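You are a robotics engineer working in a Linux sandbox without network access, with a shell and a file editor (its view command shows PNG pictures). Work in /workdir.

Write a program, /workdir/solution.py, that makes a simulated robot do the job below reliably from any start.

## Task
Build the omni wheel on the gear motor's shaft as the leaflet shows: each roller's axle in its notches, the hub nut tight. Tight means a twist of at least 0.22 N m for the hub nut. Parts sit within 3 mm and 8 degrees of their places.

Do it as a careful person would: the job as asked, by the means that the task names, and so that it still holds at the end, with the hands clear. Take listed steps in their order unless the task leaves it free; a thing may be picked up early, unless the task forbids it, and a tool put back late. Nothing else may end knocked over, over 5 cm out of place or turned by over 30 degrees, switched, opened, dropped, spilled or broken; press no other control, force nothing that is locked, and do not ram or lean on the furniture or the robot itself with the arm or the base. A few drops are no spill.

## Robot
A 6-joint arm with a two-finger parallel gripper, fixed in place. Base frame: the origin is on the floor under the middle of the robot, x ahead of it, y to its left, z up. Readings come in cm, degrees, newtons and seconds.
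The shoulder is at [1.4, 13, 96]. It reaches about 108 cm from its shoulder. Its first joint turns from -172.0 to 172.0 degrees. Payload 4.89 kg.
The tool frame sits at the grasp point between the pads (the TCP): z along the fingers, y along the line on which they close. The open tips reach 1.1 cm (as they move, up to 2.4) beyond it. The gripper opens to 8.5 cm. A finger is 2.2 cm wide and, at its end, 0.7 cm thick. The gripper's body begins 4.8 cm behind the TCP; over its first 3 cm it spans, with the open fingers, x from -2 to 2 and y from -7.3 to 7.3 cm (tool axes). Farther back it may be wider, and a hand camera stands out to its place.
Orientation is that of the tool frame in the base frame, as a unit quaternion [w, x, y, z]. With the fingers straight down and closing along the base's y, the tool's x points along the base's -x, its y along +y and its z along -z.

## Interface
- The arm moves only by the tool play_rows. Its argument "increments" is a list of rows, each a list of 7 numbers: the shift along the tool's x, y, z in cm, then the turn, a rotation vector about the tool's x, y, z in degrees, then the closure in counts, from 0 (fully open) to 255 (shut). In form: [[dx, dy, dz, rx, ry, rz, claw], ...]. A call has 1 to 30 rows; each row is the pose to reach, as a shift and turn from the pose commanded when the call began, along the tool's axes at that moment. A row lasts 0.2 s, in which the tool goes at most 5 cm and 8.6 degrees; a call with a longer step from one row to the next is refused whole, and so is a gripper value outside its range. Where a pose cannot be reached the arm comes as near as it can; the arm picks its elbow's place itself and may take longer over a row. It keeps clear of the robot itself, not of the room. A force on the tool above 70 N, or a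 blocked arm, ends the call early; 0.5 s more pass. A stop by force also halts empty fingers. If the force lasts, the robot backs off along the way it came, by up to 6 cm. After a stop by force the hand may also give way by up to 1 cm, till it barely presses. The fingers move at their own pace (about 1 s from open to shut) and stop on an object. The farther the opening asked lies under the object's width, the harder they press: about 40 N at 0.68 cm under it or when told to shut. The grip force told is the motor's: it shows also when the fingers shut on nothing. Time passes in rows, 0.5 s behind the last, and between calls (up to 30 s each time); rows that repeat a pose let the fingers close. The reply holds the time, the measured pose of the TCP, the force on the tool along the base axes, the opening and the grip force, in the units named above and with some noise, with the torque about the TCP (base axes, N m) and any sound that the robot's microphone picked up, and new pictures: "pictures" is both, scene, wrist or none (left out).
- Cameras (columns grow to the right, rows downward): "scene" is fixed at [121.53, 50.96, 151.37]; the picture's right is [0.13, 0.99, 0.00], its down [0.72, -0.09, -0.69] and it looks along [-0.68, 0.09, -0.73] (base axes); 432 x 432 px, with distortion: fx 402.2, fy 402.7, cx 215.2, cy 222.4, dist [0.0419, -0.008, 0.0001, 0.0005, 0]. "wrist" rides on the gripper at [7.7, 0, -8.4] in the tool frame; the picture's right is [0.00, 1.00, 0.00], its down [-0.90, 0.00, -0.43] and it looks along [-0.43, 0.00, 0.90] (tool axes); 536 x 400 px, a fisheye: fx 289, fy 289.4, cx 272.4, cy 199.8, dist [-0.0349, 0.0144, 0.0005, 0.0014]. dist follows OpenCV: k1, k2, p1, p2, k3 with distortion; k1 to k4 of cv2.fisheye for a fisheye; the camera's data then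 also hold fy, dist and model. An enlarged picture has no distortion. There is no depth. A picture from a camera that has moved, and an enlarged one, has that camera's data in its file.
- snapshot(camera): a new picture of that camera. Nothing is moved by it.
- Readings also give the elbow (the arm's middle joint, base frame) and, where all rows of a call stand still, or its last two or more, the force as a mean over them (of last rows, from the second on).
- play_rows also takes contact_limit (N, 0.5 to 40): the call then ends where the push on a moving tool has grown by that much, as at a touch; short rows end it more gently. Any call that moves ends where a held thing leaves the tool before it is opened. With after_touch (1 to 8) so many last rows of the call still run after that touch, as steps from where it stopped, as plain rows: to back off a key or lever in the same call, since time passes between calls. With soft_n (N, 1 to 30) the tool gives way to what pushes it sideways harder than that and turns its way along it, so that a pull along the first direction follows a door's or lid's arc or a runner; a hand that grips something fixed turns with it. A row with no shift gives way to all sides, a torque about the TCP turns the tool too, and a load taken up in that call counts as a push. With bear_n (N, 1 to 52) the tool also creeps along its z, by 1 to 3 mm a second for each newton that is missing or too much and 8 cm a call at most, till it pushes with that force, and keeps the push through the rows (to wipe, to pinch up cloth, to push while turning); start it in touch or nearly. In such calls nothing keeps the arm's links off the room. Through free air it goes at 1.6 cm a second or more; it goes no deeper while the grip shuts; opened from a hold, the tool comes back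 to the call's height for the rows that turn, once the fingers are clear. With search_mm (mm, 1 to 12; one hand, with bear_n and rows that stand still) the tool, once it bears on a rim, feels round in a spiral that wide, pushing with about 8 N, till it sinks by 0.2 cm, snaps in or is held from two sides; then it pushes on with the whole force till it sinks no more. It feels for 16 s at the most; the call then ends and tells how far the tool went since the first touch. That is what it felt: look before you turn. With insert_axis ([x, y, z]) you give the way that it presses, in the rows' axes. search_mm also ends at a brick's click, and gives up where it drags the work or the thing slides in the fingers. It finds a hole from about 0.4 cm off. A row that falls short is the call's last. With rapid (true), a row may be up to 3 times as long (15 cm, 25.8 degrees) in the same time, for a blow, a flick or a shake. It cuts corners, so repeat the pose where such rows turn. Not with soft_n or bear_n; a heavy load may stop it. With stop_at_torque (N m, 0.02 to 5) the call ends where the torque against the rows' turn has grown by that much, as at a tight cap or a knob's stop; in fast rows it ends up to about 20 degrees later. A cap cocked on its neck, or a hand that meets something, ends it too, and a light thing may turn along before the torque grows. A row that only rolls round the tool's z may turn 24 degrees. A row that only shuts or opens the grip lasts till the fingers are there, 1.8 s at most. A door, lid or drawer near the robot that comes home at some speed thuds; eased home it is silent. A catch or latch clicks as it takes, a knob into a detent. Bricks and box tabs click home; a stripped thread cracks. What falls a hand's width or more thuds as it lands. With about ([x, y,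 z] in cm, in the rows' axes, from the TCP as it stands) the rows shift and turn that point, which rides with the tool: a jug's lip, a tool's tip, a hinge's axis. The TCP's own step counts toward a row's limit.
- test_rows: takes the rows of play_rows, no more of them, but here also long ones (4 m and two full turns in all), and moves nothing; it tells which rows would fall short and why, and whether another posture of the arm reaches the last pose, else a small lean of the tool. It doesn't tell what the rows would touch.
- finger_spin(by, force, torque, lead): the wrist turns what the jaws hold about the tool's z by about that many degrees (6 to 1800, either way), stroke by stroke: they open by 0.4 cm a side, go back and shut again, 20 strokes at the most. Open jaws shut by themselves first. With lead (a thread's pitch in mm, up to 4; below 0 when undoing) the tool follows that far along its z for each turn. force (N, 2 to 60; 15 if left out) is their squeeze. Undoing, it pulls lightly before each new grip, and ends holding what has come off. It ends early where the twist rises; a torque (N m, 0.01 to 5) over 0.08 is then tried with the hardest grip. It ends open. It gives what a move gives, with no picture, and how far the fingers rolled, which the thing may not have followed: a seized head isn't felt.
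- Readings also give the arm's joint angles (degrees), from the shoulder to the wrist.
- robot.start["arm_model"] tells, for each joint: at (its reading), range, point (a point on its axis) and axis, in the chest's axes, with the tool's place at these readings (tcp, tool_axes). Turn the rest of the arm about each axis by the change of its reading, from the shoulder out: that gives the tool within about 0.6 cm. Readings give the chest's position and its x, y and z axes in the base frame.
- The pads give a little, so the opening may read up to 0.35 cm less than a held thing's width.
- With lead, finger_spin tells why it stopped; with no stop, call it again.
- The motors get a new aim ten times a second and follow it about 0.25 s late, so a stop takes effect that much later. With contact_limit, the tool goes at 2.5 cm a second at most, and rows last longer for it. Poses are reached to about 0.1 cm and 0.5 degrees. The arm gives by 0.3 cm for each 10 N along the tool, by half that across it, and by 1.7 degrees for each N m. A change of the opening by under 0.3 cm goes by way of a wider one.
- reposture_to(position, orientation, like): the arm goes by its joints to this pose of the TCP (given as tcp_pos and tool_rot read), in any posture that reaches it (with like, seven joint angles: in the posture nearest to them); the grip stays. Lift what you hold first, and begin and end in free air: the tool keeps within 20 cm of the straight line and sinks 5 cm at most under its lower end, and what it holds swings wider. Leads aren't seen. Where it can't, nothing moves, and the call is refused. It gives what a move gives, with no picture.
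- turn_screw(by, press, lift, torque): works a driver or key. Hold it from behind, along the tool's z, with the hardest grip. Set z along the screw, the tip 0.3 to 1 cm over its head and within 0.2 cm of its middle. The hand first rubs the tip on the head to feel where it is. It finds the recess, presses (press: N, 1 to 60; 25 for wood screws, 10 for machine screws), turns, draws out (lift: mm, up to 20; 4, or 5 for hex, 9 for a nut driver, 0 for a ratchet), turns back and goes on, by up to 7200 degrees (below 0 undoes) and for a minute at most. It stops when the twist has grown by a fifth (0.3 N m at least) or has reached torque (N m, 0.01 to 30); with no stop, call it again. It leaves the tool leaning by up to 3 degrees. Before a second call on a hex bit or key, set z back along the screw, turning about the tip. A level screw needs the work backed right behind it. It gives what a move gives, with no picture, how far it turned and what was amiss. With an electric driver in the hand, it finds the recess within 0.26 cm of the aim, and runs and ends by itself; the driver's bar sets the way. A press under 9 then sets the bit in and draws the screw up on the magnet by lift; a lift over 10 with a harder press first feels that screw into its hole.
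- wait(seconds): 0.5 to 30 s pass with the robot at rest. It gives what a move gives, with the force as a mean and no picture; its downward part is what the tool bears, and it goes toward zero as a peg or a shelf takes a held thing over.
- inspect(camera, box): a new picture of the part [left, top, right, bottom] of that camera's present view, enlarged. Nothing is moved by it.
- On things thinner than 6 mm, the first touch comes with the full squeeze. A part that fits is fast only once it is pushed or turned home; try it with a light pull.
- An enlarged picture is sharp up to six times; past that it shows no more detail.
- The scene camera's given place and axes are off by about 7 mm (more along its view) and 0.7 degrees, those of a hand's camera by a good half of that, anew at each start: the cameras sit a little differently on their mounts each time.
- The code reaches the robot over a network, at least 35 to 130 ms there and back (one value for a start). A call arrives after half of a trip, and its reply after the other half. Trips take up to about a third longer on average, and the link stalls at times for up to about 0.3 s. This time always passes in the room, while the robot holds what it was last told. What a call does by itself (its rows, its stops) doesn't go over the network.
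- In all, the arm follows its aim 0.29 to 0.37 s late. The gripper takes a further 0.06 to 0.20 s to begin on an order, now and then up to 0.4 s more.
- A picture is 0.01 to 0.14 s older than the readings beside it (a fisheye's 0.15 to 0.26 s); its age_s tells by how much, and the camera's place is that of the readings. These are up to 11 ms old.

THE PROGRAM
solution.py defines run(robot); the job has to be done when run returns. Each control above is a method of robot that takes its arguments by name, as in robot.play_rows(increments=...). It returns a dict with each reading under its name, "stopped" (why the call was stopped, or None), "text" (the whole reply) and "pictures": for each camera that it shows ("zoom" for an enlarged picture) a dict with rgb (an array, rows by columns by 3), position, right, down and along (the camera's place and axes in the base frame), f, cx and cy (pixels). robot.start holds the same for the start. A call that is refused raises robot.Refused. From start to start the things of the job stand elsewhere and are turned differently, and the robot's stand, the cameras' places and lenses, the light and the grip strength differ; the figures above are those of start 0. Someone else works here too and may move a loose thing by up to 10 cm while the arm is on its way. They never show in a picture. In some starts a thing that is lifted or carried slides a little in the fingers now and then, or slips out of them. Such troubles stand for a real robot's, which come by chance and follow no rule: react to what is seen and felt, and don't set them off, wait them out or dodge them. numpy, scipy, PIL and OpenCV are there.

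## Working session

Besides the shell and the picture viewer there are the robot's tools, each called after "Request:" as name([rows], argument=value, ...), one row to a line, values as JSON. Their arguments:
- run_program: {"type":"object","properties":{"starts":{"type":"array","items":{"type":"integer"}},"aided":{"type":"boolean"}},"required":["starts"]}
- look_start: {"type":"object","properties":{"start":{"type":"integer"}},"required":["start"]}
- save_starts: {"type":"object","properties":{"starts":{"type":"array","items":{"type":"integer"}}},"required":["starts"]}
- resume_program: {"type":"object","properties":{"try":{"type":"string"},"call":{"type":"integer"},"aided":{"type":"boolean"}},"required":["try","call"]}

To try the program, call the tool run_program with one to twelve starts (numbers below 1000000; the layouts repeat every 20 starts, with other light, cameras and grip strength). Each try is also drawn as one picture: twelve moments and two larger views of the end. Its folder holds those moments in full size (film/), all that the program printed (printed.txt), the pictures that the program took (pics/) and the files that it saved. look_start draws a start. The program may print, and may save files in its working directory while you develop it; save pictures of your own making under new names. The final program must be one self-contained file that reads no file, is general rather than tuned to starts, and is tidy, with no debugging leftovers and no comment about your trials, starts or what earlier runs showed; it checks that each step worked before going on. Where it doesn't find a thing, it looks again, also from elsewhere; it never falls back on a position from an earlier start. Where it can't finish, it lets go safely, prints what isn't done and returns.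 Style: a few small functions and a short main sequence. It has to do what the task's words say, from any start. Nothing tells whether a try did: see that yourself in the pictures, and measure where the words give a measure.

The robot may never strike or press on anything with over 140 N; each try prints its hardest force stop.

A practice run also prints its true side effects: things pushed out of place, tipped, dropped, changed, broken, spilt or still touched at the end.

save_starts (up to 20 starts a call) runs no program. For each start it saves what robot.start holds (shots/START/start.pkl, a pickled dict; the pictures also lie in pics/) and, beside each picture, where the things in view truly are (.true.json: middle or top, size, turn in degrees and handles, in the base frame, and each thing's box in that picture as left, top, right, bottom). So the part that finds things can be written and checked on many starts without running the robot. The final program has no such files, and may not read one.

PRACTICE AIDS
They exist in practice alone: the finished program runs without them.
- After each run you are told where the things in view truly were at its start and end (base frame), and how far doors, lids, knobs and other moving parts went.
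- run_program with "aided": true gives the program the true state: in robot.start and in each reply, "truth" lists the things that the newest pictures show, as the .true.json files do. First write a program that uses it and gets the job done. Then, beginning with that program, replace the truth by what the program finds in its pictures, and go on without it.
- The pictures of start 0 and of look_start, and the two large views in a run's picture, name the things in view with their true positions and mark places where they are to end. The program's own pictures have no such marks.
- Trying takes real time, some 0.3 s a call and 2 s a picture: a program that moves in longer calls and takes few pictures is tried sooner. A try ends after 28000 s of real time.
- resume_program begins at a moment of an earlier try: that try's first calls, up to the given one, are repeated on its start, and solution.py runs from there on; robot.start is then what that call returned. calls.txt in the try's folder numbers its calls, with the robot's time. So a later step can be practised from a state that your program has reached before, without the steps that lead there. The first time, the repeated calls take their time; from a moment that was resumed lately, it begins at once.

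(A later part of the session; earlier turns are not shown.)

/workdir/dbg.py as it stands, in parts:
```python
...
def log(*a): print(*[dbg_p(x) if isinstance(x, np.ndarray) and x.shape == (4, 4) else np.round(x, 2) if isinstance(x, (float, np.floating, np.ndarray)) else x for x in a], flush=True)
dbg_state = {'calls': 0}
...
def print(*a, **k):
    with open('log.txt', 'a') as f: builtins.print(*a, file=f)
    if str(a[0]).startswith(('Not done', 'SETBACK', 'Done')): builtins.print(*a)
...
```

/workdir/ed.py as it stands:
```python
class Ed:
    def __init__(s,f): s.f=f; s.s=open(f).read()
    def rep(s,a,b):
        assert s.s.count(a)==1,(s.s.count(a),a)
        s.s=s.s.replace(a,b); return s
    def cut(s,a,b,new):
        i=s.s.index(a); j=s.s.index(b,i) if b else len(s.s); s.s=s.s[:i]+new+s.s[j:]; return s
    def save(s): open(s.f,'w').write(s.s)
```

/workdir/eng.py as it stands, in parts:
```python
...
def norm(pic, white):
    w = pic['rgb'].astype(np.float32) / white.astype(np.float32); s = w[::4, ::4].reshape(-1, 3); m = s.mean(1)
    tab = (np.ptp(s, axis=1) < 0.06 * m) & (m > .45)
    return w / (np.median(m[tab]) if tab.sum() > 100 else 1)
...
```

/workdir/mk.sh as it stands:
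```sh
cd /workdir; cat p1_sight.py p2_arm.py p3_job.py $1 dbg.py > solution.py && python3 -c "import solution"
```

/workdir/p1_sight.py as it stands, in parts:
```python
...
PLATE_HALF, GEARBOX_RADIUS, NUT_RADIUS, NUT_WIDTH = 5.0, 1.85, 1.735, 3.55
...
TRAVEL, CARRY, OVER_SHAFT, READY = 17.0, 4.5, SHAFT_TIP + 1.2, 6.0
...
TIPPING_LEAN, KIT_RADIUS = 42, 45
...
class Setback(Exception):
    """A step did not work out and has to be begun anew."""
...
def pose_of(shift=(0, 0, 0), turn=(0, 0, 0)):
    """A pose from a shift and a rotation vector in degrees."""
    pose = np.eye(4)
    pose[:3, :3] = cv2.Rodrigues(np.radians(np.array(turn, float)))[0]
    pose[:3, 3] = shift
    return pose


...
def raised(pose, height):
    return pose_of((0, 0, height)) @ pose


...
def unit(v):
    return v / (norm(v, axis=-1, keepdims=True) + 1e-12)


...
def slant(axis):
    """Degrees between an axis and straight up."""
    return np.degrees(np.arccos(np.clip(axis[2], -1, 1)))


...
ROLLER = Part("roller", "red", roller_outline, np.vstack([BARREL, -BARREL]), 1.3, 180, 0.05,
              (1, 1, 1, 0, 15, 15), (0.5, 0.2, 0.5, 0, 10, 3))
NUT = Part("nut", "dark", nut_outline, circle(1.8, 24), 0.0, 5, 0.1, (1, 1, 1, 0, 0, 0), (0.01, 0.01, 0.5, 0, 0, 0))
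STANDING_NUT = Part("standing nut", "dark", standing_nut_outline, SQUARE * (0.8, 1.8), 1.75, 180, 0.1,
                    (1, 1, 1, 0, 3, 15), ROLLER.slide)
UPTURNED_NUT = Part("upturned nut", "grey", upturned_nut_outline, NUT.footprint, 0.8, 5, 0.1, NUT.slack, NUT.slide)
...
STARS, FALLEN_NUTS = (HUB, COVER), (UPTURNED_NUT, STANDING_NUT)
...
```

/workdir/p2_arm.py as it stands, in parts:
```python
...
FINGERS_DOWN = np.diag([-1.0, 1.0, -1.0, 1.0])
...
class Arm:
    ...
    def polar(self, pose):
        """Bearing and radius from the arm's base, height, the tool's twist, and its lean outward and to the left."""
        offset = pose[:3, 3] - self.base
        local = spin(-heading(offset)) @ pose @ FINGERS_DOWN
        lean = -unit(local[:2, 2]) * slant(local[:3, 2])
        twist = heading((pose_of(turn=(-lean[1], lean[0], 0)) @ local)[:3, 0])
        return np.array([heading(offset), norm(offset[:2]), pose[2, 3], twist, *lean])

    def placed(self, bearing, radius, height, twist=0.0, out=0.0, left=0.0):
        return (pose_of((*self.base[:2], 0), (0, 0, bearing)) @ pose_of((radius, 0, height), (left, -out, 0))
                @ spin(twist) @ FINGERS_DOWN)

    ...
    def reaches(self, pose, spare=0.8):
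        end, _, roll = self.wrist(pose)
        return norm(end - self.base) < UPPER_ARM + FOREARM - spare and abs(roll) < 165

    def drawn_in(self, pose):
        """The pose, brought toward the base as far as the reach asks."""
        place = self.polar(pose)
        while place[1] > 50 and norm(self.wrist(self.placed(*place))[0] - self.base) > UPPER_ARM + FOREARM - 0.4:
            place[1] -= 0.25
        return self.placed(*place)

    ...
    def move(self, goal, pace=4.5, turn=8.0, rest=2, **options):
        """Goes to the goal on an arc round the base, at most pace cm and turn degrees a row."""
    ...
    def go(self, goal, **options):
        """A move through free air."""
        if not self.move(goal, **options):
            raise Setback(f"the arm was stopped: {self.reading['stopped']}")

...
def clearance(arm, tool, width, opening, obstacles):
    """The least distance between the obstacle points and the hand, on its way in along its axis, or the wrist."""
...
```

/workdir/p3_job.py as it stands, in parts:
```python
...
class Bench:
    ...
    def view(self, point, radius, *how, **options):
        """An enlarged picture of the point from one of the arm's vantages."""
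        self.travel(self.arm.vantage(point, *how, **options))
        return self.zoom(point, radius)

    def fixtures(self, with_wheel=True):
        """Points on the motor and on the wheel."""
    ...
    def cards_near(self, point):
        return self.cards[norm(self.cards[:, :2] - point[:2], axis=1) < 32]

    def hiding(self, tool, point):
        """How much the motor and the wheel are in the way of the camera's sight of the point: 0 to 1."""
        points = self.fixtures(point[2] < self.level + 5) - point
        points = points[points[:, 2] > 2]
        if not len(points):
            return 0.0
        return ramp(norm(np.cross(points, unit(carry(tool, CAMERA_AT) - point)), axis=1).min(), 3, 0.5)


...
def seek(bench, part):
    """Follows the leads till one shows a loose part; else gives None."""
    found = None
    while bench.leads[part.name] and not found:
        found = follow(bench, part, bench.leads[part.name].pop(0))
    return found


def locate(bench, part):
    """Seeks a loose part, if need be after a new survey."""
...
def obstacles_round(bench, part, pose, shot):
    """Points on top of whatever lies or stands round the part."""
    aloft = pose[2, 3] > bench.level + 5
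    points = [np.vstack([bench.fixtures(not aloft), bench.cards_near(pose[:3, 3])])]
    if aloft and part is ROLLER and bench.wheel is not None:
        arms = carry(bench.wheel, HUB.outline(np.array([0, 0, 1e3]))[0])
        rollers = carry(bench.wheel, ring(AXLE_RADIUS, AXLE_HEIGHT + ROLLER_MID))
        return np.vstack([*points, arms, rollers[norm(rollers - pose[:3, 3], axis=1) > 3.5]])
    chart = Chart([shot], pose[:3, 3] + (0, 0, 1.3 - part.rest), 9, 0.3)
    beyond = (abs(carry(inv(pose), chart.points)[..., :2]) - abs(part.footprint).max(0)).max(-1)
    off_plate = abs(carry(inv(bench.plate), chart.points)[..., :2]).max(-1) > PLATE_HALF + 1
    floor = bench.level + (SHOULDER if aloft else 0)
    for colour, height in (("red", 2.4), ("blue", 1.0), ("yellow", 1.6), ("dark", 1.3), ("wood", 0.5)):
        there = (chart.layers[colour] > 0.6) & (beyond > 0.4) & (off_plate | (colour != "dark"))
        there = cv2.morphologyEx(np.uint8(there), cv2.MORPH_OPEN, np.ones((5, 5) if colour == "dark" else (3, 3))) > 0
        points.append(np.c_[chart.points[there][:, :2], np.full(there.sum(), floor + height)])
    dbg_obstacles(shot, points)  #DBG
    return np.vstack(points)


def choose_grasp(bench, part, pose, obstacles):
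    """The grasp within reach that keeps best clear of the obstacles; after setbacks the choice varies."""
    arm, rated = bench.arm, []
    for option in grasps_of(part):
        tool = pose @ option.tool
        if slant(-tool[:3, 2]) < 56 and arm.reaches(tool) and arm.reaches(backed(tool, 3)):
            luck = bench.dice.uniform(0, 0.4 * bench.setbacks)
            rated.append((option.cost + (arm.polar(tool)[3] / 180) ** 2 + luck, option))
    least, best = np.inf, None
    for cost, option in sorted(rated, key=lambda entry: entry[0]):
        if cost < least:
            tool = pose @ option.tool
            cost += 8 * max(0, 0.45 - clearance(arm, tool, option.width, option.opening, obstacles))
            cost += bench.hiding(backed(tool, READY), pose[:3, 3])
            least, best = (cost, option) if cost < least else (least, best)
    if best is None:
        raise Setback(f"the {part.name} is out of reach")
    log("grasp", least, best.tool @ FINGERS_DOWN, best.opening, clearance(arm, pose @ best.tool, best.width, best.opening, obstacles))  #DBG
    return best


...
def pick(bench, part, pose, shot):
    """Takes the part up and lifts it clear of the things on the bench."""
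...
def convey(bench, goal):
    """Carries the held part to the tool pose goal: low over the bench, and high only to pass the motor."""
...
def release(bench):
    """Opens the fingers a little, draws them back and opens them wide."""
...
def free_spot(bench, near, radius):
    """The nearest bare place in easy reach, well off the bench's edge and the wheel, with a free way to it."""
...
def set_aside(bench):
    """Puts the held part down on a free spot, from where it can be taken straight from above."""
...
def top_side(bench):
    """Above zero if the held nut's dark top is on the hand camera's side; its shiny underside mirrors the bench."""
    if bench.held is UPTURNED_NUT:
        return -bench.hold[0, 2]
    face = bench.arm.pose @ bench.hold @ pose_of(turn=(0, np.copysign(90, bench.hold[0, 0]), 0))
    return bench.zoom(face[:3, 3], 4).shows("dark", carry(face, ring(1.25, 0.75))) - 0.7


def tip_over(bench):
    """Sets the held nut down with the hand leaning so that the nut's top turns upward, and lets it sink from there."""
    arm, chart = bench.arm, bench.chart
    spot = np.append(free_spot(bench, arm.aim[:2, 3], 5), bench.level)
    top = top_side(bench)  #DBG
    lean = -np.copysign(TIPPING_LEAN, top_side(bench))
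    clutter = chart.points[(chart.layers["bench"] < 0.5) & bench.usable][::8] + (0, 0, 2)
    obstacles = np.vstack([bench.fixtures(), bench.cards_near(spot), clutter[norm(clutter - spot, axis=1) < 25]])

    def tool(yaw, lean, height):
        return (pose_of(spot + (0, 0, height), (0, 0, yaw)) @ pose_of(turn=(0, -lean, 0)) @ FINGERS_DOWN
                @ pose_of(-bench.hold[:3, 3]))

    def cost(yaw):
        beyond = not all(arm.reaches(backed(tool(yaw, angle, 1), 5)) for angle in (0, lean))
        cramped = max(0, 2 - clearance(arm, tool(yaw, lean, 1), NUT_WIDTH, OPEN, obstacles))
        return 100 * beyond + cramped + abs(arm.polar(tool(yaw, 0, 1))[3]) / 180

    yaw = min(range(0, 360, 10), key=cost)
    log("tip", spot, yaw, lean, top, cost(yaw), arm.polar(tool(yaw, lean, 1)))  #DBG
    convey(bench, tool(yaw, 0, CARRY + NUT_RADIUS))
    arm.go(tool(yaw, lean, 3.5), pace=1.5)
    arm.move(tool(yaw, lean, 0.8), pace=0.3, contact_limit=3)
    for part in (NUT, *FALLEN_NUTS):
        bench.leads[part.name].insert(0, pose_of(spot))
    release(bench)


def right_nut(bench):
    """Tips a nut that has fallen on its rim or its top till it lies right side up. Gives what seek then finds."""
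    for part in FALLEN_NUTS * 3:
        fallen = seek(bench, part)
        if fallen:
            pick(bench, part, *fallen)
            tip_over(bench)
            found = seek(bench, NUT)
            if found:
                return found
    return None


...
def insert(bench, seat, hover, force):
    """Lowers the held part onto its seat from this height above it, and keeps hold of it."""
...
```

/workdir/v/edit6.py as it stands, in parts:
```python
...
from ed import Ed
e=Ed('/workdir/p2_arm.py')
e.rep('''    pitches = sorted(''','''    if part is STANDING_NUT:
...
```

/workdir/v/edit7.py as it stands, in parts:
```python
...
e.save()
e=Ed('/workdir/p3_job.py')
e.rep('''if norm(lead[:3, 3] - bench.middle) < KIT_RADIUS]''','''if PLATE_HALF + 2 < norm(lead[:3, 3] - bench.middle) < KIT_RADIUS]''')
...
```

Request:
run_program(starts=[201,107,113,110,118,104], aided=true)

```text
start 201: the program ran to its end; ended at 1086 s after 687 calls; force stops 0; side effects: rv lidar was pushed out of place; picture: runs/037_start201/film.png
truly, at the start (base frame, cm): notched hub middle [33.1, 67.8, 75.5], turned -161.0 degrees; hub cover middle [77.0, 72.8, 74.9], turned 75.0 degrees; roller middle [26.4, 49.7, 75.3], turned -69.0 degrees; roller middle [60.6, 61.3, 75.3], turned -52.0 degrees; roller middle [42.8, 53.0, 76.2], turned -93.0 degrees; roller middle [58.3, 48.0, 76.1], turned 33.0 degrees; roller middle [57.7, 69.1, 75.9], turned 98.0 degrees; roller middle [48.4, 76.5, 75.3], turned 84.0 degrees; hub nut middle [78.8, 56.7, 74.8], turned 12.0 degrees; thumb nut middle [18.5, 51.8, 74.8], turned -90.0 degrees
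truly, at the end (base frame, cm): notched hub middle [33.1, 67.8, 75.5], turned -161.0 degrees; hub cover middle [77.0, 72.8, 74.9], turned 75.0 degrees; roller middle [26.4, 49.7, 75.3], turned -69.0 degrees; roller middle [60.6, 61.3, 75.3], turned -52.0 degrees; roller middle [42.8, 53.0, 76.2], turned -93.0 degrees; roller middle [58.3, 48.0, 76.1], turned 33.0 degrees; roller middle [57.7, 69.1, 75.9], turned 98.0 degrees; roller middle [48.4, 76.5, 75.3], turned 84.0 degrees; hub nut middle [68.1, 59.2, 74.8], turned 76.0 degrees; roller board middle [54.8, 51.5, 74.5], turned -3.0 degrees; leaflet middle [54.9, 94.0, 87.3], turned 0.0 degrees
SETBACK (test) nut lies (array([16.2, 79.6, 74.8]), 180) 91
SETBACK find row 7: the held thing left the tool; the command 141
SETBACK (test) found flat (array([18.6, 82.4, 74.8]), 0) 222
SETBACK (test) nut lies (array([18.2, 78.1, 74.8]), 180) 274
SETBACK find row 3: the held thing left the tool; the command 295
SETBACK find the fingers met something above the upturned nut 339
SETBACK find the fingers met something above the upturned nut 382
SETBACK find the fingers met something above the upturned nut 421
SETBACK find the fingers met something above the upturned nut 460
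SETBACK (test) found flat (array([25.9, 78.7, 74.8]), 0) 572
SETBACK (test) nut lies (array([29.5, 79.4, 74.8]), 180) 626
SETBACK (test) found flat (array([68.1, 59.2, 74.8]), 0) 687

start 107: the program ran to its end; ended at 425 s after 275 calls; force stops 0; side effects: none; picture: runs/037_start107/film.png
truly, at the start (base frame, cm): notched hub middle [28.2, 75.7, 75.5], turned -178.0 degrees; hub cover middle [58.8, 72.4, 74.9], turned 96.0 degrees; roller middle [22.8, 54.8, 76.1], turned -87.0 degrees; roller middle [45.2, 81.0, 75.3], turned 1.0 degrees; roller middle [17.1, 68.1, 75.3], turned 10.0 degrees; roller middle [76.6, 62.7, 75.3], turned 80.0 degrees; roller middle [50.4, 51.3, 75.3], turned -73.0 degrees; roller middle [37.3, 55.5, 76.1], turned -3.0 degrees; hub nut middle [67.5, 60.1, 74.8], turned 138.0 degrees
truly, at the end (base frame, cm): notched hub middle [28.2, 75.7, 75.5], turned -178.0 degrees; hub cover middle [58.8, 72.4, 74.9], turned 96.0 degrees; roller middle [22.8, 54.8, 76.1], turned -87.0 degrees; roller middle [45.2, 81.0, 75.3], turned 1.0 degrees; roller middle [17.1, 68.1, 75.3], turned 10.0 degrees; roller middle [76.6, 62.7, 75.3], turned 80.0 degrees; roller middle [50.4, 51.3, 75.3], turned -73.0 degrees; roller middle [37.3, 55.5, 76.1], turned -3.0 degrees; hub nut middle [15.8, 59.8, 74.8], turned 78.0 degrees; thumb nut middle [8.5, 62.8, 74.8], turned -90.0 degrees; thumb nut middle [8.5, 56.8, 74.8], turned -90.0 degrees; thumb nut middle [8.5, 68.8, 74.8], turned -90.0 degrees; stop cap middle [-0.5, 62.8, 75.2], turned 0.0 degrees; stereo camera middle [-1.5, 56.3, 75.3], turned 0.0 degrees; laser scanner middle [9.5, 77.8, 75.9], turned 0.0 degrees; camera mast middle [-13.2, 57.3, 79.9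], turned 0.0 degrees
SETBACK in tumble the fingers missed the nut
SETBACK (test) nut lies (array([75.6, 55.5, 74.8]), 0) 61
SETBACK (test) found flat (array([75.6, 55.5, 74.8]), 0) 65
SETBACK (test) nut lies (array([20. , 84.6, 74.8]), 180) 122
SETBACK (test) found flat (array([15.6, 59.4, 74.8]), 0) 180
SETBACK (test) nut lies (array([65. , 58.1, 75.7]), 94) 229
SETBACK (test) found flat (array([15.8, 59.8, 74.8]), 0) 275

start 113: the program ran to its end; ended at 506 s after 319 calls; force stops 0; side effects: none; picture: runs/037_start113/film.png
truly, at the start (base frame, cm): notched hub middle [72.4, -38.2, 75.5], turned 93.0 degrees; hub cover middle [45.9, -73.4, 74.9], turned 50.0 degrees; roller middle [54.2, -47.9, 75.9], turned 93.0 degrees; roller middle [55.7, -24.6, 75.3], turned -18.0 degrees; roller middle [51.5, -26.8, 75.3], turned -90.0 degrees; roller middle [52.4, -58.6, 75.3], turned -98.0 degrees; roller middle [60.2, -54.9, 75.9], turned 158.0 degrees; roller middle [43.6, -49.9, 76.1], turned 49.0 degrees; hub nut middle [32.1, -69.1, 74.8], turned -20.0 degrees; roller board middle [52.1, -35.8, 74.5], turned -135.0 degrees; thumb nut middle [73.0, -14.4, 74.8], turned 135.0 degrees; thumb nut middle [77.3, -18.6, 74.8], turned 135.0 degrees
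truly, at the end (base frame, cm): notched hub middle [72.4, -38.2, 75.5], turned 93.0 degrees; hub cover middle [45.9, -73.4, 74.9], turned 50.0 degrees; roller middle [54.2, -47.9, 75.9], turned 93.0 degrees; roller middle [55.7, -24.6, 75.3], turned -18.0 degrees; roller middle [51.5, -26.8, 75.3], turned -90.0 degrees; roller middle [52.4, -58.6, 75.3], turned -98.0 degrees; roller middle [60.2, -54.9, 75.9], turned 158.0 degrees; roller middle [43.6, -49.9, 76.1], turned 49.0 degrees; hub nut middle [39.1, -60.1, 74.8], turned 96.0 degrees; roller board middle [52.1, -35.8, 74.5], turned -135.0 degrees; leaflet middle [81.9, -71.5, 87.3], turned -121.0 degrees
SETBACK (test) nut lies (array([ 21.5, -70.2,  75.7]), 94) 85
SETBACK (test) found flat (array([ 30.5, -65.2,  74.8]), 0) 127
SETBACK (test) nut lies (array([ 30.5, -75.9,  74.8]), 180) 179
SETBACK (test) found flat (array([ 31.4, -65.3,  74.8]), 0) 237
SETBACK (test) nut lies (array([ 30.1, -63.1,  75.7]), 94) 281
SETBACK (test) found flat (array([ 39.1, -60.1,  74.8]), 0) 319

start 110: the program ran to its end; ended at 298 s after 203 calls; force stops 2, the hardest at 70 N; side effects: none; picture: runs/037_start110/film.png
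truly, at the start (base frame, cm): notched hub middle [44.7, 61.4, 75.5], turned -34.0 degrees; hub cover middle [71.8, 29.6, 74.9], turned -152.0 degrees; roller middle [47.4, 43.4, 75.3], turned -131.0 degrees; roller middle [27.5, 52.5, 75.3], turned -114.0 degrees; roller middle [57.9, 21.5, 75.3], turned 113.0 degrees; roller middle [45.2, 32.5, 76.1], turned 142.0 degrees; roller middle [65.2, 17.7, 75.3], turned 134.0 degrees; roller middle [61.3, 31.7, 75.3], turned 127.0 degrees; hub nut middle [81.4, 18.1, 74.8], turned 8.0 degrees
truly, at the end (base frame, cm): notched hub middle [44.7, 61.4, 75.5], turned -34.0 degrees; hub cover middle [71.8, 29.6, 74.9], turned -152.0 degrees; roller middle [47.4, 43.4, 75.3], turned -131.0 degrees; roller middle [27.5, 52.5, 75.3], turned -114.0 degrees; roller middle [57.9, 21.5, 75.3], turned 113.0 degrees; roller middle [45.2, 32.5, 76.1], turned 142.0 degrees; roller middle [65.2, 17.7, 75.3], turned 134.0 degrees; roller middle [61.3, 31.7, 75.3], turned 127.0 degrees; hub nut middle [80.5, 16.8, 74.8], turned 23.0 degrees; leaflet middle [78.1, 60.8, 87.3], turned -54.0 degrees; roller board middle [44.0, 35.8, 74.5], turned -42.0 degrees
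SETBACK (test) nut lies (array([77.7,  6.9, 75.7]), 94) 87
SETBACK (test) found flat (array([80.4, 16.8, 74.8]), 0) 131
SETBACK in tumble the arm was stopped: stopped in row 6: the force on the tool
SETBACK (test) nut lies (array([80.4, 16.9, 74.8]), 0) 165
SETBACK (test) found flat (array([80.4, 16.9, 74.8]), 0) 167
SETBACK in tumble the arm was stopped: stopped in row 6: the force on the tool
SETBACK (test) nut lies (array([80.5, 16.8, 74.8]), 0) 201
SETBACK (test) found flat (array([80.5, 16.8, 74.8]), 0) 203

start 118: the program ran to its end; ended at 515 s after 321 calls; force stops 0; side effects: none; picture: runs/037_start118/film.png
truly, at the start (base frame, cm): notched hub middle [83.1, 7.0, 75.5], turned 155.0 degrees; hub cover middle [77.2, -26.4, 74.9], turned -83.0 degrees; roller middle [75.7, -3.7, 75.4], turned -47.0 degrees; roller middle [61.7, -5.7, 76.1], turned -121.0 degrees; roller middle [72.6, -10.1, 75.9], turned 177.0 degrees; roller middle [90.3, -39.0, 75.3], turned -135.0 degrees; roller middle [78.2, -38.4, 75.3], turned -71.0 degrees; roller middle [59.5, -29.4, 76.1], turned 99.0 degrees; hub nut middle [63.1, -42.2, 74.8], turned -154.0 degrees; thumb nut middle [61.8, 21.5, 74.8], turned 180.0 degrees; thumb nut middle [67.8, 21.5, 74.8], turned 180.0 degrees; roller board middle [61.6, -11.6, 74.5], turned -91.0 degrees; thumb nut middle [73.8, 21.5, 74.8], turned 180.0 degrees; stereo camera middle [61.3, 31.5, 75.3], turned -90.0 degrees; stop cap middle [67.8, 30.5, 75.2], turned -90.0 degrees; laser scanner middle [82.8, 20.5, 75.9], turned -90.0 degrees
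truly, at the end (base frame, cm): notched hub middle [83.1, 7.0, 75.5], turned 155.0 degrees; hub cover middle [77.2, -26.4, 74.9], turned -83.0 degrees; roller middle [75.7, -3.7, 75.4], turned -47.0 degrees; roller middle [61.7, -5.7, 76.1], turned -121.0 degrees; roller middle [72.6, -10.1, 75.9], turned 177.0 degrees; roller middle [90.3, -39.0, 75.3], turned -135.0 degrees; roller middle [78.2, -38.4, 75.3], turned -71.0 degrees; roller middle [59.5, -29.4, 76.1], turned 99.0 degrees; hub nut middle [66.9, -38.3, 74.8], turned 12.0 degrees; roller board middle [61.6, -11.6, 74.5], turned -91.0 degrees
SETBACK (test) nut lies (array([ 69.6, -49.6,  74.8]), 180) 83
SETBACK (test) found flat (array([ 65.8, -39.1,  74.8]), 0) 147
SETBACK (test) nut lies (array([ 66.6, -37.9,  75.7]), 94) 195
SETBACK (test) found flat (array([ 66. , -48.4,  74.8]), 0) 237
SETBACK (test) nut lies (array([ 70.3, -47.3,  75.7]), 94) 281
SETBACK (test) found flat (array([ 66.9, -38.3,  74.8]), 0) 321

start 104: the program ran to its end; ended at 490 s after 312 calls; force stops 3, the hardest at 101 N; side effects: none; picture: runs/037_start104/film.png
truly, at the start (base frame, cm): notched hub middle [32.1, 64.8, 75.5], turned -178.0 degrees; hub cover middle [72.0, 69.5, 74.9], turned -87.0 degrees; roller middle [24.9, 48.2, 75.3], turned -42.0 degrees; roller middle [44.2, 66.3, 75.3], turned -51.0 degrees; roller middle [47.3, 57.6, 75.7], turned 76.0 degrees; roller middle [64.5, 62.8, 75.4], turned -175.0 degrees; roller middle [58.4, 71.1, 75.3], turned -118.0 degrees; roller middle [71.9, 50.9, 75.3], turned 89.0 degrees; hub nut middle [84.4, 52.6, 74.8], turned 5.0 degrees
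truly, at the end (base frame, cm): notched hub middle [32.1, 64.8, 75.5], turned -178.0 degrees; hub cover middle [72.0, 69.5, 74.9], turned -87.0 degrees; roller middle [24.9, 48.2, 75.3], turned -42.0 degrees; roller middle [44.2, 66.3, 75.3], turned -51.0 degrees; roller middle [47.3, 57.6, 75.7], turned 76.0 degrees; roller middle [64.5, 62.8, 75.4], turned -175.0 degrees; roller middle [58.4, 71.1, 75.3], turned -118.0 degrees; roller middle [71.9, 50.9, 75.3], turned 89.0 degrees; hub nut middle [22.6, 74.8, 74.8], turned -96.0 degrees; laser scanner middle [19.5, 67.8, 75.9], turned 0.0 degrees; thumb nut middle [18.5, 58.8, 74.8], turned -90.0 degrees; top deck middle [3.8, 66.8, 76.7], turned 0.0 degrees; thumb nut middle [18.5, 52.8, 74.8], turned -90.0 degrees; leaflet middle [45.8, 90.2, 87.3], turned 7.0 degrees; stop cap middle [9.5, 52.8, 75.2], turned 0.0 degrees; thumb nut middle [18.5, 46.8, 74.8], turned -90.0 degrees
SETBACK (test) nut lies (array([14. , 74.4, 74.8]), 180) 91
SETBACK find row 1: the force on the tool passed its limit at 113
SETBACK (test) found flat (array([78. , 45.7, 74.8]), 0) 188
SETBACK (test) nut lies (array([82.1, 47.4, 75.7]), 94) 240
SETBACK (test) found flat (array([15.6, 76.7, 74.8]), 0) 286
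SETBACK in tumble the fingers missed the nut
SETBACK (test) nut lies (array([22.6, 74.8, 74.8]), 0) 308
SETBACK (test) found flat (array([22.6, 74.8, 74.8]), 0) 312
```

```bash
cd /workdir; grep -vE "truth err|^hold|^saved" runs/037_start104/log.txt | sed -n '22,60p' | cut -c1-175; echo; grep -E "^tip|SETBACK|^grasp|^locate" runs/037_start201/log.txt | cut -c1-130 | sed -n '5,62p'; echo; grep -B4 "SETBACK in tumble" runs/037_start110/log.txt | cut -c1-175
```

```text
grasp 2.96 [0.88 -0.51 2.81 | -30.0 42.0 0.0] 5.15 0.98
close [66.75 55.87 73.97 | 0.0 0.0 0.0] 0.75
grasp 2.96 [0.88 -0.51 2.81 | -30.0 42.0 0.0] 5.15 0.89
close [66.75 55.87 73.97 | 0.0 0.0 0.0] 0.73
   t=119 [67.65, 55.39, 76.75] ['contact_limit'] stopped:  F [0.0, -0.5, 1.3] miss [-0.02 0.03 0.02 | 0.1 -0.1 0.1]
gripped 3.63 [-0.01 0.04 0.02 | 0.1 -0.1 0.1]
SETBACK (test) nut lies (array([14. , 74.4, 74.8]), 180) 91
survey {'plate': 1, 'hub': 1, 'cover': 1, 'roller': 7, 'nut': 0, 'upturned nut': 1, 'standing nut': 1}
locate upturned nut [13.97 74.32 74.95 | 0.0 0.0 0.0] 0.94
grasp 1.18 [0.98 0.26 2.01 | 15.0 42.0 0.0] 5.15 -0.08
close [13.99 74.38 74.71 | 0.0 0.0 0.0] 0.94
   t=178 [14.95, 74.7, 76.83] ['contact_limit'] stopped:  F [0.2, 0.0, 0.5] miss [0.08 0.06 -0.08 | -0.2 -0.1 0.2]
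gripped 3.6 [0.08 0.05 -0.09 | -0.2 -0.2 0.1]
tip [77.01 44.81 73.97] 320 42.0 -0.67 1.99 [ 33.57  83.37  76.22 -73.57  11.88 -40.28]
   t=186 [46.05, 60.95, 81.85] [] stopped: row 1: the force on the tool passed its li F [-5.5, -2.1, 5.9] miss [-5.55 -0.09 6.24 | 0.1 -2.3 -0.1]
SETBACK find row 1: the force on the tool passed its limit at 113
Setback: the arm was stopped: stopped in row 1: the force on the tool passed its limit at 70 N (the readings are from after the stop).
   t=188 [45.34, 59.31, 82.67] [] stopped: row 4: the force on the tool passed its li F [-9.2, -6.7, 14.0] miss [-2.71 1.70 -4.12 | -0.6 0.8 -0.0]
   t=189 [45.9, 59.79, 81.91] [] stopped: row 3: the force on the tool passed its li F [6.1, 2.0, -1.3] miss [-14.29 -7.71 -13.47 | 9.1 4.0 -9.4]
survey {'plate': 1, 'hub': 1, 'cover': 1, 'roller': 7, 'nut': 0, 'upturned nut': 2, 'standing nut': 2}
locate upturned nut [11.59 47.32 72.47 | 0.0 0.0 0.0] 0.26
locate upturned nut [45.24 62.69 75.28 | 0.0 0.0 0.0] 0.35
locate standing nut [45.18 62.73 76.12 | 87.1 -1.1 -0.0] 0.83
grasp 2.29 [0.76 0.00 1.66 | 0.0 30.0 0.0] 5.15 0.42
close [45.29 63.03 75.29 | 88.4 -3.6 0.0] 0.73
grasp 5.3 [-1.08 0.00 1.52 | 0.0 -45.0 0.0] 5.15 0.17
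close [45.27 62.89 75.72 | 87.5 -3.3 -0.0] 0.62
grasp 4.36 [-1.20 0.00 1.40 | 0.0 -52.0 0.0] 5.15 0.37
close [45.25 62.85 75.73 | 87.1 -1.6 -0.0] 0.62
   t=272 [45.17, 61.55, 77.1] ['contact_limit'] stopped:  F [0.2, -0.5, 0.5] miss [0.03 0.02 -0.05 | -0.2 -0.2 -0.1]
gripped 3.3 [0.04 -0.00 -0.05 | 0.1 -0.0 -0.3]
tip [78.01 45.56 73.97] 270 -42.0 0.3 1.69 [  31.47   84.42   76.14 -121.47   21.93   35.82]
   t=293 [78.07, 44.09, 76.49] ['contact_limit'] stopped: row 9: the force on the tool changed by as F [0.0, 0.4, 0.2] miss [0.37 0.06 -0.40 | -0.0 0.1 0.2]
locate nut [77.80 45.51 74.68 | 0.0 0.0 0.0] 0.9
SETBACK (test) found flat (array([78. , 45.7, 74.8]), 0) 188
grasp 0.08 [0.00 0.00 2.67 | 45.0 0.0 0.0] 5.15 1.85
close [78.06 45.65 73.97 | 0.0 0.0 0.0] 0.87
grasp 0.08 [0.00 0.00 2.67 | 75.0 0.0 0.0] 5.15 1.55
close [78.05 45.66 73.97 | 0.0 0.0 0.0] 0.89

grasp 2.97 [-0.51 0.88 2.81 | 120.0 42.0 0.0] 5.15 0.75
SETBACK (test) nut lies (array([16.2, 79.6, 74.8]), 180) 91
locate upturned nut [16.22 79.52 74.94 | 0.0 0.0 0.0] 0.93
grasp -3.06 [0.98 0.26 2.01 | 15.0 42.0 0.0] 5.15 0.88
tip [26.78 79.04 73.96] 40 42.0 -0.67 2.14 [ 76.03  80.25  76.28 -36.03  33.97 -24.7 ]
locate nut [26.16 78.62 76.04 | 0.0 0.0 0.0] 0.45
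locate standing nut [26.59 79.45 76.02 | 43.7 4.7 0.0] 0.93
grasp 0.03 [0.00 0.00 1.42 | 0.0 0.0 0.0] 5.15 2.3
tip [26.78 79.04 73.96] 80 42.0 -0.7 2.22 [75.22 80.88 76.04  4.78 41.85  3.5 ]
SETBACK find row 7: the held thing left the tool; the command 141
locate upturned nut [26.45 79.26 74.92 | 0.0 0.0 0.0] 0.92
grasp -2.9 [1.02 0.00 2.01 | 0.0 42.0 0.0] 5.15 1.73
tip [18.53 82.54 73.96] 110 42.0 -0.67 2.27 [80.76 81.92 76.15 29.24 36.65 20.51]
locate nut [18.72 81.77 75.72 | 0.0 0.0 0.0] 0.45
locate standing nut [18.68 82.52 76.01 | 109.1 4.8 -0.0] 0.93
grasp 0.06 [0.00 0.00 1.42 | 0.0 0.0 0.0] 5.15 2.86
tip [18.53 82.54 73.96] 110 42.0 -0.7 2.02 [81.07 82.71 76.05 28.93 36.76 20.32]
locate nut [18.61 82.19 74.32 | 0.0 0.0 0.0] 1.0
SETBACK (test) found flat (array([18.6, 82.4, 74.8]), 0) 222
grasp 0.12 [0.00 0.00 2.67 | 135.0 0.0 0.0] 5.15 2.91
grasp 0.05 [0.00 0.00 2.67 | 75.0 0.0 0.0] 5.15 3.32
locate nut [24.94 57.62 74.33 | 0.0 0.0 0.0] 1.0
grasp 2.84 [-0.26 0.98 2.81 | 105.0 42.0 0.0] 5.15 1.21
grasp 2.83 [0.72 0.72 2.81 | 45.0 42.0 -0.0] 5.15 1.71
SETBACK (test) nut lies (array([18.2, 78.1, 74.8]), 180) 274
locate upturned nut [18.17 77.96 75.02 | 0.0 0.0 0.0] 0.94
grasp -2.71 [0.72 -0.72 2.01 | -45.0 42.0 -0.0] 5.15 0.95
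SETBACK find row 3: the held thing left the tool; the command 295
locate upturned nut [16.66 76.74 74.92 | 0.0 0.0 0.0] 0.93
grasp -2.78 [1.02 0.00 2.01 | 0.0 42.0 0.0] 5.15 0.56
SETBACK find the fingers met something above the upturned nut 339
locate upturned nut [16.56 76.79 75.06 | 0.0 0.0 0.0] 0.97
grasp -2.23 [1.02 0.00 2.01 | 0.0 42.0 0.0] 5.15 0.39
grasp -1.92 [0.98 -0.26 2.01 | -15.0 42.0 0.0] 5.15 0.4
SETBACK find the fingers met something above the upturned nut 382
locate upturned nut [16.03 77.60 74.93 | 0.0 0.0 0.0] 0.89
grasp -1.79 [0.98 -0.26 2.01 | -15.0 42.0 0.0] 5.15 0.75
SETBACK find the fingers met something above the upturned nut 421
locate upturned nut [15.46 78.43 74.93 | 0.0 0.0 0.0] 0.94
grasp 2.39 [0.98 0.26 2.01 | 15.0 42.0 0.0] 5.15 -0.12
SETBACK find the fingers met something above the upturned nut 460
locate upturned nut [14.57 80.27 74.89 | 0.0 0.0 0.0] 0.94
grasp 1.9 [0.00 0.00 1.87 | -90.0 0.0 0.0] 5.15 0.37
tip [26.28 78.79 73.96] 50 42.0 -0.0 1.81 [ 75.98  80.19  76.4  -25.98  37.76 -18.4 ]
locate upturned nut [25.95 78.33 74.93 | 0.0 0.0 0.0] 0.89
grasp -2.41 [0.26 -0.98 2.01 | -75.0 42.0 0.0] 5.15 1.86
tip [26.28 78.79 73.96] 50 42.0 -0.67 1.82 [ 76.17  79.62  76.32 -26.17  37.69 -18.53]
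locate nut [25.90 78.28 75.38 | 0.0 0.0 0.0] 0.51
locate standing nut [26.18 78.83 75.98 | 51.3 4.8 0.0] 0.85
grasp 0.93 [0.00 0.00 1.42 | 0.0 0.0 0.0] 5.15 1.94
tip [26.28 78.79 73.96] 40 42.0 -0.7 2.08 [ 75.98  80.57  76.03 -35.98  33.99 -24.67]
locate nut [25.86 78.56 74.38 | 0.0 0.0 0.0] 1.0
SETBACK (test) found flat (array([25.9, 78.7, 74.8]), 0) 572
grasp 0.09 [0.00 0.00 2.67 | 45.0 0.0 0.0] 5.15 2.06
grasp 0.64 [0.00 0.00 2.67 | 15.0 0.0 0.0] 5.15 1.64
locate nut [26.19 76.13 74.38 | 0.0 0.0 0.0] 1.0
grasp 3.15 [1.02 0.00 2.81 | 0.0 42.0 0.0] 5.15 1.61
grasp 2.95 [-0.72 0.72 2.81 | 135.0 42.0 0.0] 5.15 1.51

locate nut [80.50 16.89 74.00 | 0.0 0.0 0.0] 0.9
      truth err [ 0.1  -0.01  0.  ] yaw -2.0 tilt 0
grasp 2.9 [0.72 -0.72 2.81 | -45.0 42.0 -0.0] 5.15 4.84
   t=236 [84.57, 12.64, 82.48] [] stopped: row 6: the force on the tool passed its li F [0.3, 0.1, 0.1] miss [0.18 -0.13 -1.47 | -0.3 -2.1 -0.9]
SETBACK in tumble the arm was stopped: stopped in row 6: the force on the tool
--
locate nut [80.59 16.79 74.00 | 0.0 0.0 0.0] 0.89
      truth err [ 0.09 -0.01  0.  ] yaw 2.0 tilt 0
grasp 2.9 [0.72 -0.72 2.81 | -45.0 42.0 -0.0] 5.15 4.84
   t=285 [84.77, 12.62, 82.45] [] stopped: row 6: the force on the tool passed its li F [0.3, 0.1, -0.8] miss [0.14 0.01 -1.46 | 0.1 -2.4 -0.7]
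SETBACK in tumble the arm was stopped: stopped in row 6: the force on the tool
```

```bash
cd /workdir && python3 - <<'E'
import cv2,numpy as np,glob
a=cv2.imread('runs/037_start104/film.png')[:600]
c=[cv2.imread(sorted(glob.glob(f'runs/037_start{s}/dbg/*chart.jpg'))[1]) for s in (104,201)]
row=np.zeros((560,1280,3),np.uint8); row[:,:1120]=np.hstack(c)
cv2.imwrite('v/m1.png',np.vstack([a,row]))
E
```

```text
(no output)
```

View /workdir/v/m1.png

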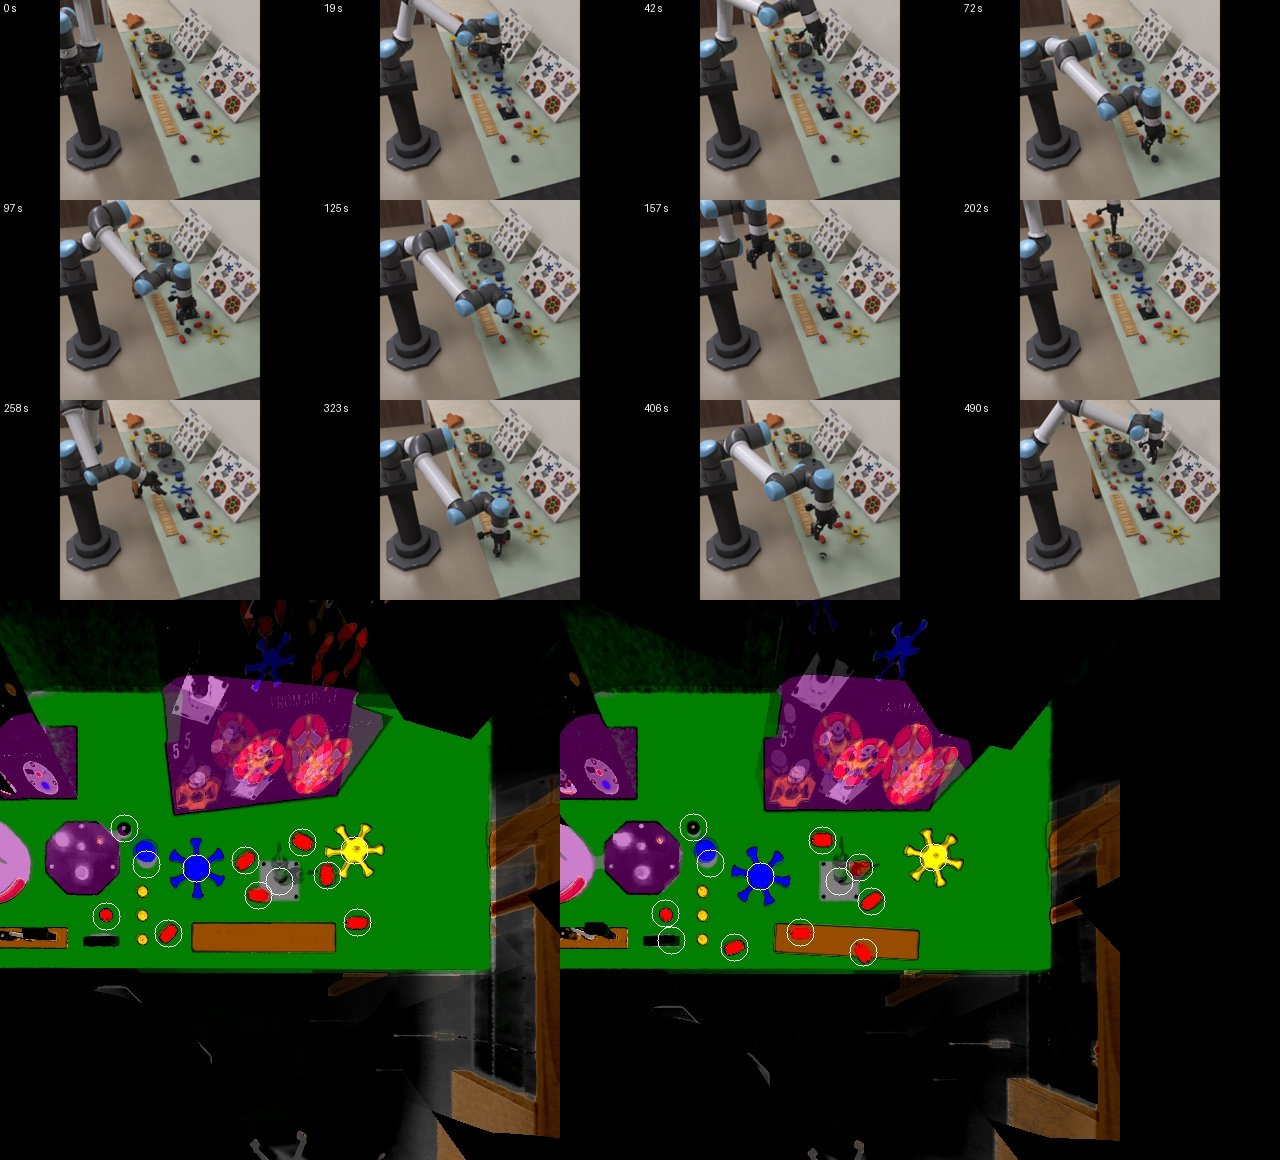

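```bash
cd /workdir && cat > v/edit8.py <<'E'
import sys; sys.path.insert(0,'/workdir')
from ed import Ed
e=Ed('/workdir/p2_arm.py')
e.rep('''    def drawn_in(self, pose):''','''    def awry(self, pose):
        """0 for an upright hand or one that leans in from the arm's side; more where the wrist swings out."""
        return max(0, slant(-pose[:3, 2]) - 1.3 * self.polar(pose)[4] - 12) / 4

    def drawn_in(self, pose):''').save()
e=Ed('/workdir/p3_job.py')
e.rep('''    def hiding(self, tool, point):''','''    def clutter(self, point):
        """Points over all that the chart shows round this point, for a hand that leans low over the bench."""
        points = self.chart.points[(self.chart.layers["bench"] < 0.5) & self.usable][::6] + (0, 0, 3.5)
        gaps = norm(points[:, :2] - point[:2], axis=1)
        return points[(gaps > 4.5) & (gaps < 25)]

    def hiding(self, tool, point):''')
e.rep('''    if aloft and part is ROLLER''','''    if part in FALLEN_NUTS:
        points.append(bench.clutter(pose[:3, 3]))
    if aloft and part is ROLLER''')
e.rep('''            rated.append((option.cost + (arm.polar(tool)[3] / 180) ** 2 + luck, option))''',
'''            awry = arm.awry(tool) if part in FALLEN_NUTS else 0
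            rated.append((option.cost + (arm.polar(tool)[3] / 180) ** 2 + awry + luck, option))''')
e.cut('def tip_over(bench):','def right_nut(bench):','''def tip_over(bench):
    """Sets the held nut down with the hand leaning so that the nut's top turns upward, and lets it sink from there."""
    arm = bench.arm
    top = top_side(bench)  #DBG
    lean = -np.copysign(TIPPING_LEAN, top_side(bench))
    spot = np.append(free_spot(bench, arm.aim[:2, 3], 4), bench.level)
    obstacles = np.vstack([bench.fixtures(), bench.cards_near(spot), bench.clutter(spot)])

    def tool(yaw, lean, height):
        return (pose_of(spot + (0, 0, height), (0, 0, yaw)) @ pose_of(turn=(0, -lean, 0)) @ FINGERS_DOWN
                @ pose_of(-bench.hold[:3, 3]))

    def cost(yaw):
        upright, leaning = tool(yaw, 0, 2), tool(yaw, lean, 2)
        beyond = not (arm.reaches(upright) and arm.reaches(leaning))
        cramped = max(0, 1 - clearance(arm, leaning, NUT_WIDTH, NUT_WIDTH + 1, obstacles))
        return 100 * beyond + 2 * cramped + arm.awry(leaning) + abs(arm.polar(upright)[3]) / 180

    yaw = min(range(0, 360, 10), key=cost)
    log("tip", spot, yaw, lean, top, cost(yaw), arm.polar(tool(yaw, lean, 1)))  #DBG
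    arm.go(arm.drawn_in(raised(arm.placed(*arm.polar(arm.aim)[:4]), 1)), pace=1.5, rest=0)
    convey(bench, tool(yaw, 0, CARRY + NUT_RADIUS))
    arm.go(tool(yaw, lean, 4.5), pace=1.5)
    arm.move(tool(yaw, lean, 0.8), pace=0.3, contact_limit=3)
    for part in (NUT, *FALLEN_NUTS):
        bench.leads[part.name].insert(0, pose_of(spot))
    release(bench)


''')
e.save()
E
python3 v/edit8.py && cat > x10.py <<'E'

def nut_truth():
    T = dbg_state.get('truth'); T = [t for t in (T['things'] if isinstance(T, dict) else T) if t['name'] == 'hub nut']
    return (np.round(T[0]['centre'], 1), T[0]['tilt']) if T else None

_mount_nut, tumbled = mount_nut, []
def mount_nut(bench):
    arm = bench.arm
    if len(tumbled) >= 2: return _mount_nut(bench)
    rng = np.random.default_rng(int(abs(bench.motor[0, 3] * 1e4)) % 10000 + len(tumbled))
    found = locate(bench, NUT); home = found[0][:3, 3].copy()
    print('SETBACK (test) found flat', nut_truth(), dbg_state['calls'])
    tumbled.append(1)
    pick(bench, NUT, *found); set_aside(bench)
    for _ in range(2):
        pose, shot = locate(bench, NUT)
        pick(bench, UPTURNED_NUT, raised(pose, .8), shot); tip_over(bench)
        found = seek(bench, STANDING_NUT) if not seek(bench, NUT) else None
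        if found: break
        bench.leads['nut'].insert(0, pose_of((*bench.taken[-1][0], bench.level)))
    pick(bench, STANDING_NUT, *found)
    way = home - bench.motor[:3, 3]
    spot = bench.motor[:3, 3] + unit(way) * rng.uniform(13, max(14, min(24, norm(way))))
    goal = arm.placed(*arm.polar(pose_of(spot + (0, 0, 1.75 + 1.4 + rng.choice([.6, 3, 4.5]))))[:3], rng.uniform(-150, 130), rng.uniform(-8, 20))
    convey(bench, raised(goal, max(0, bench.level + 7.6 - goal[2, 3]))); arm.go(goal, pace=1.5)
    release(bench); bench.taken = []
    for p in (NUT, *FALLEN_NUTS): bench.leads[p.name] = []
    bench.view(spot, 20, height=25)
    print('SETBACK (test) nut lies', nut_truth(), dbg_state['calls'])
    raise Setback('test drop')
BUILD = {(mount_nut if k is _mount_nut else k): v for k, v in BUILD.items()}
E
sh mk.sh x10.py
```

```text
(no output)
```

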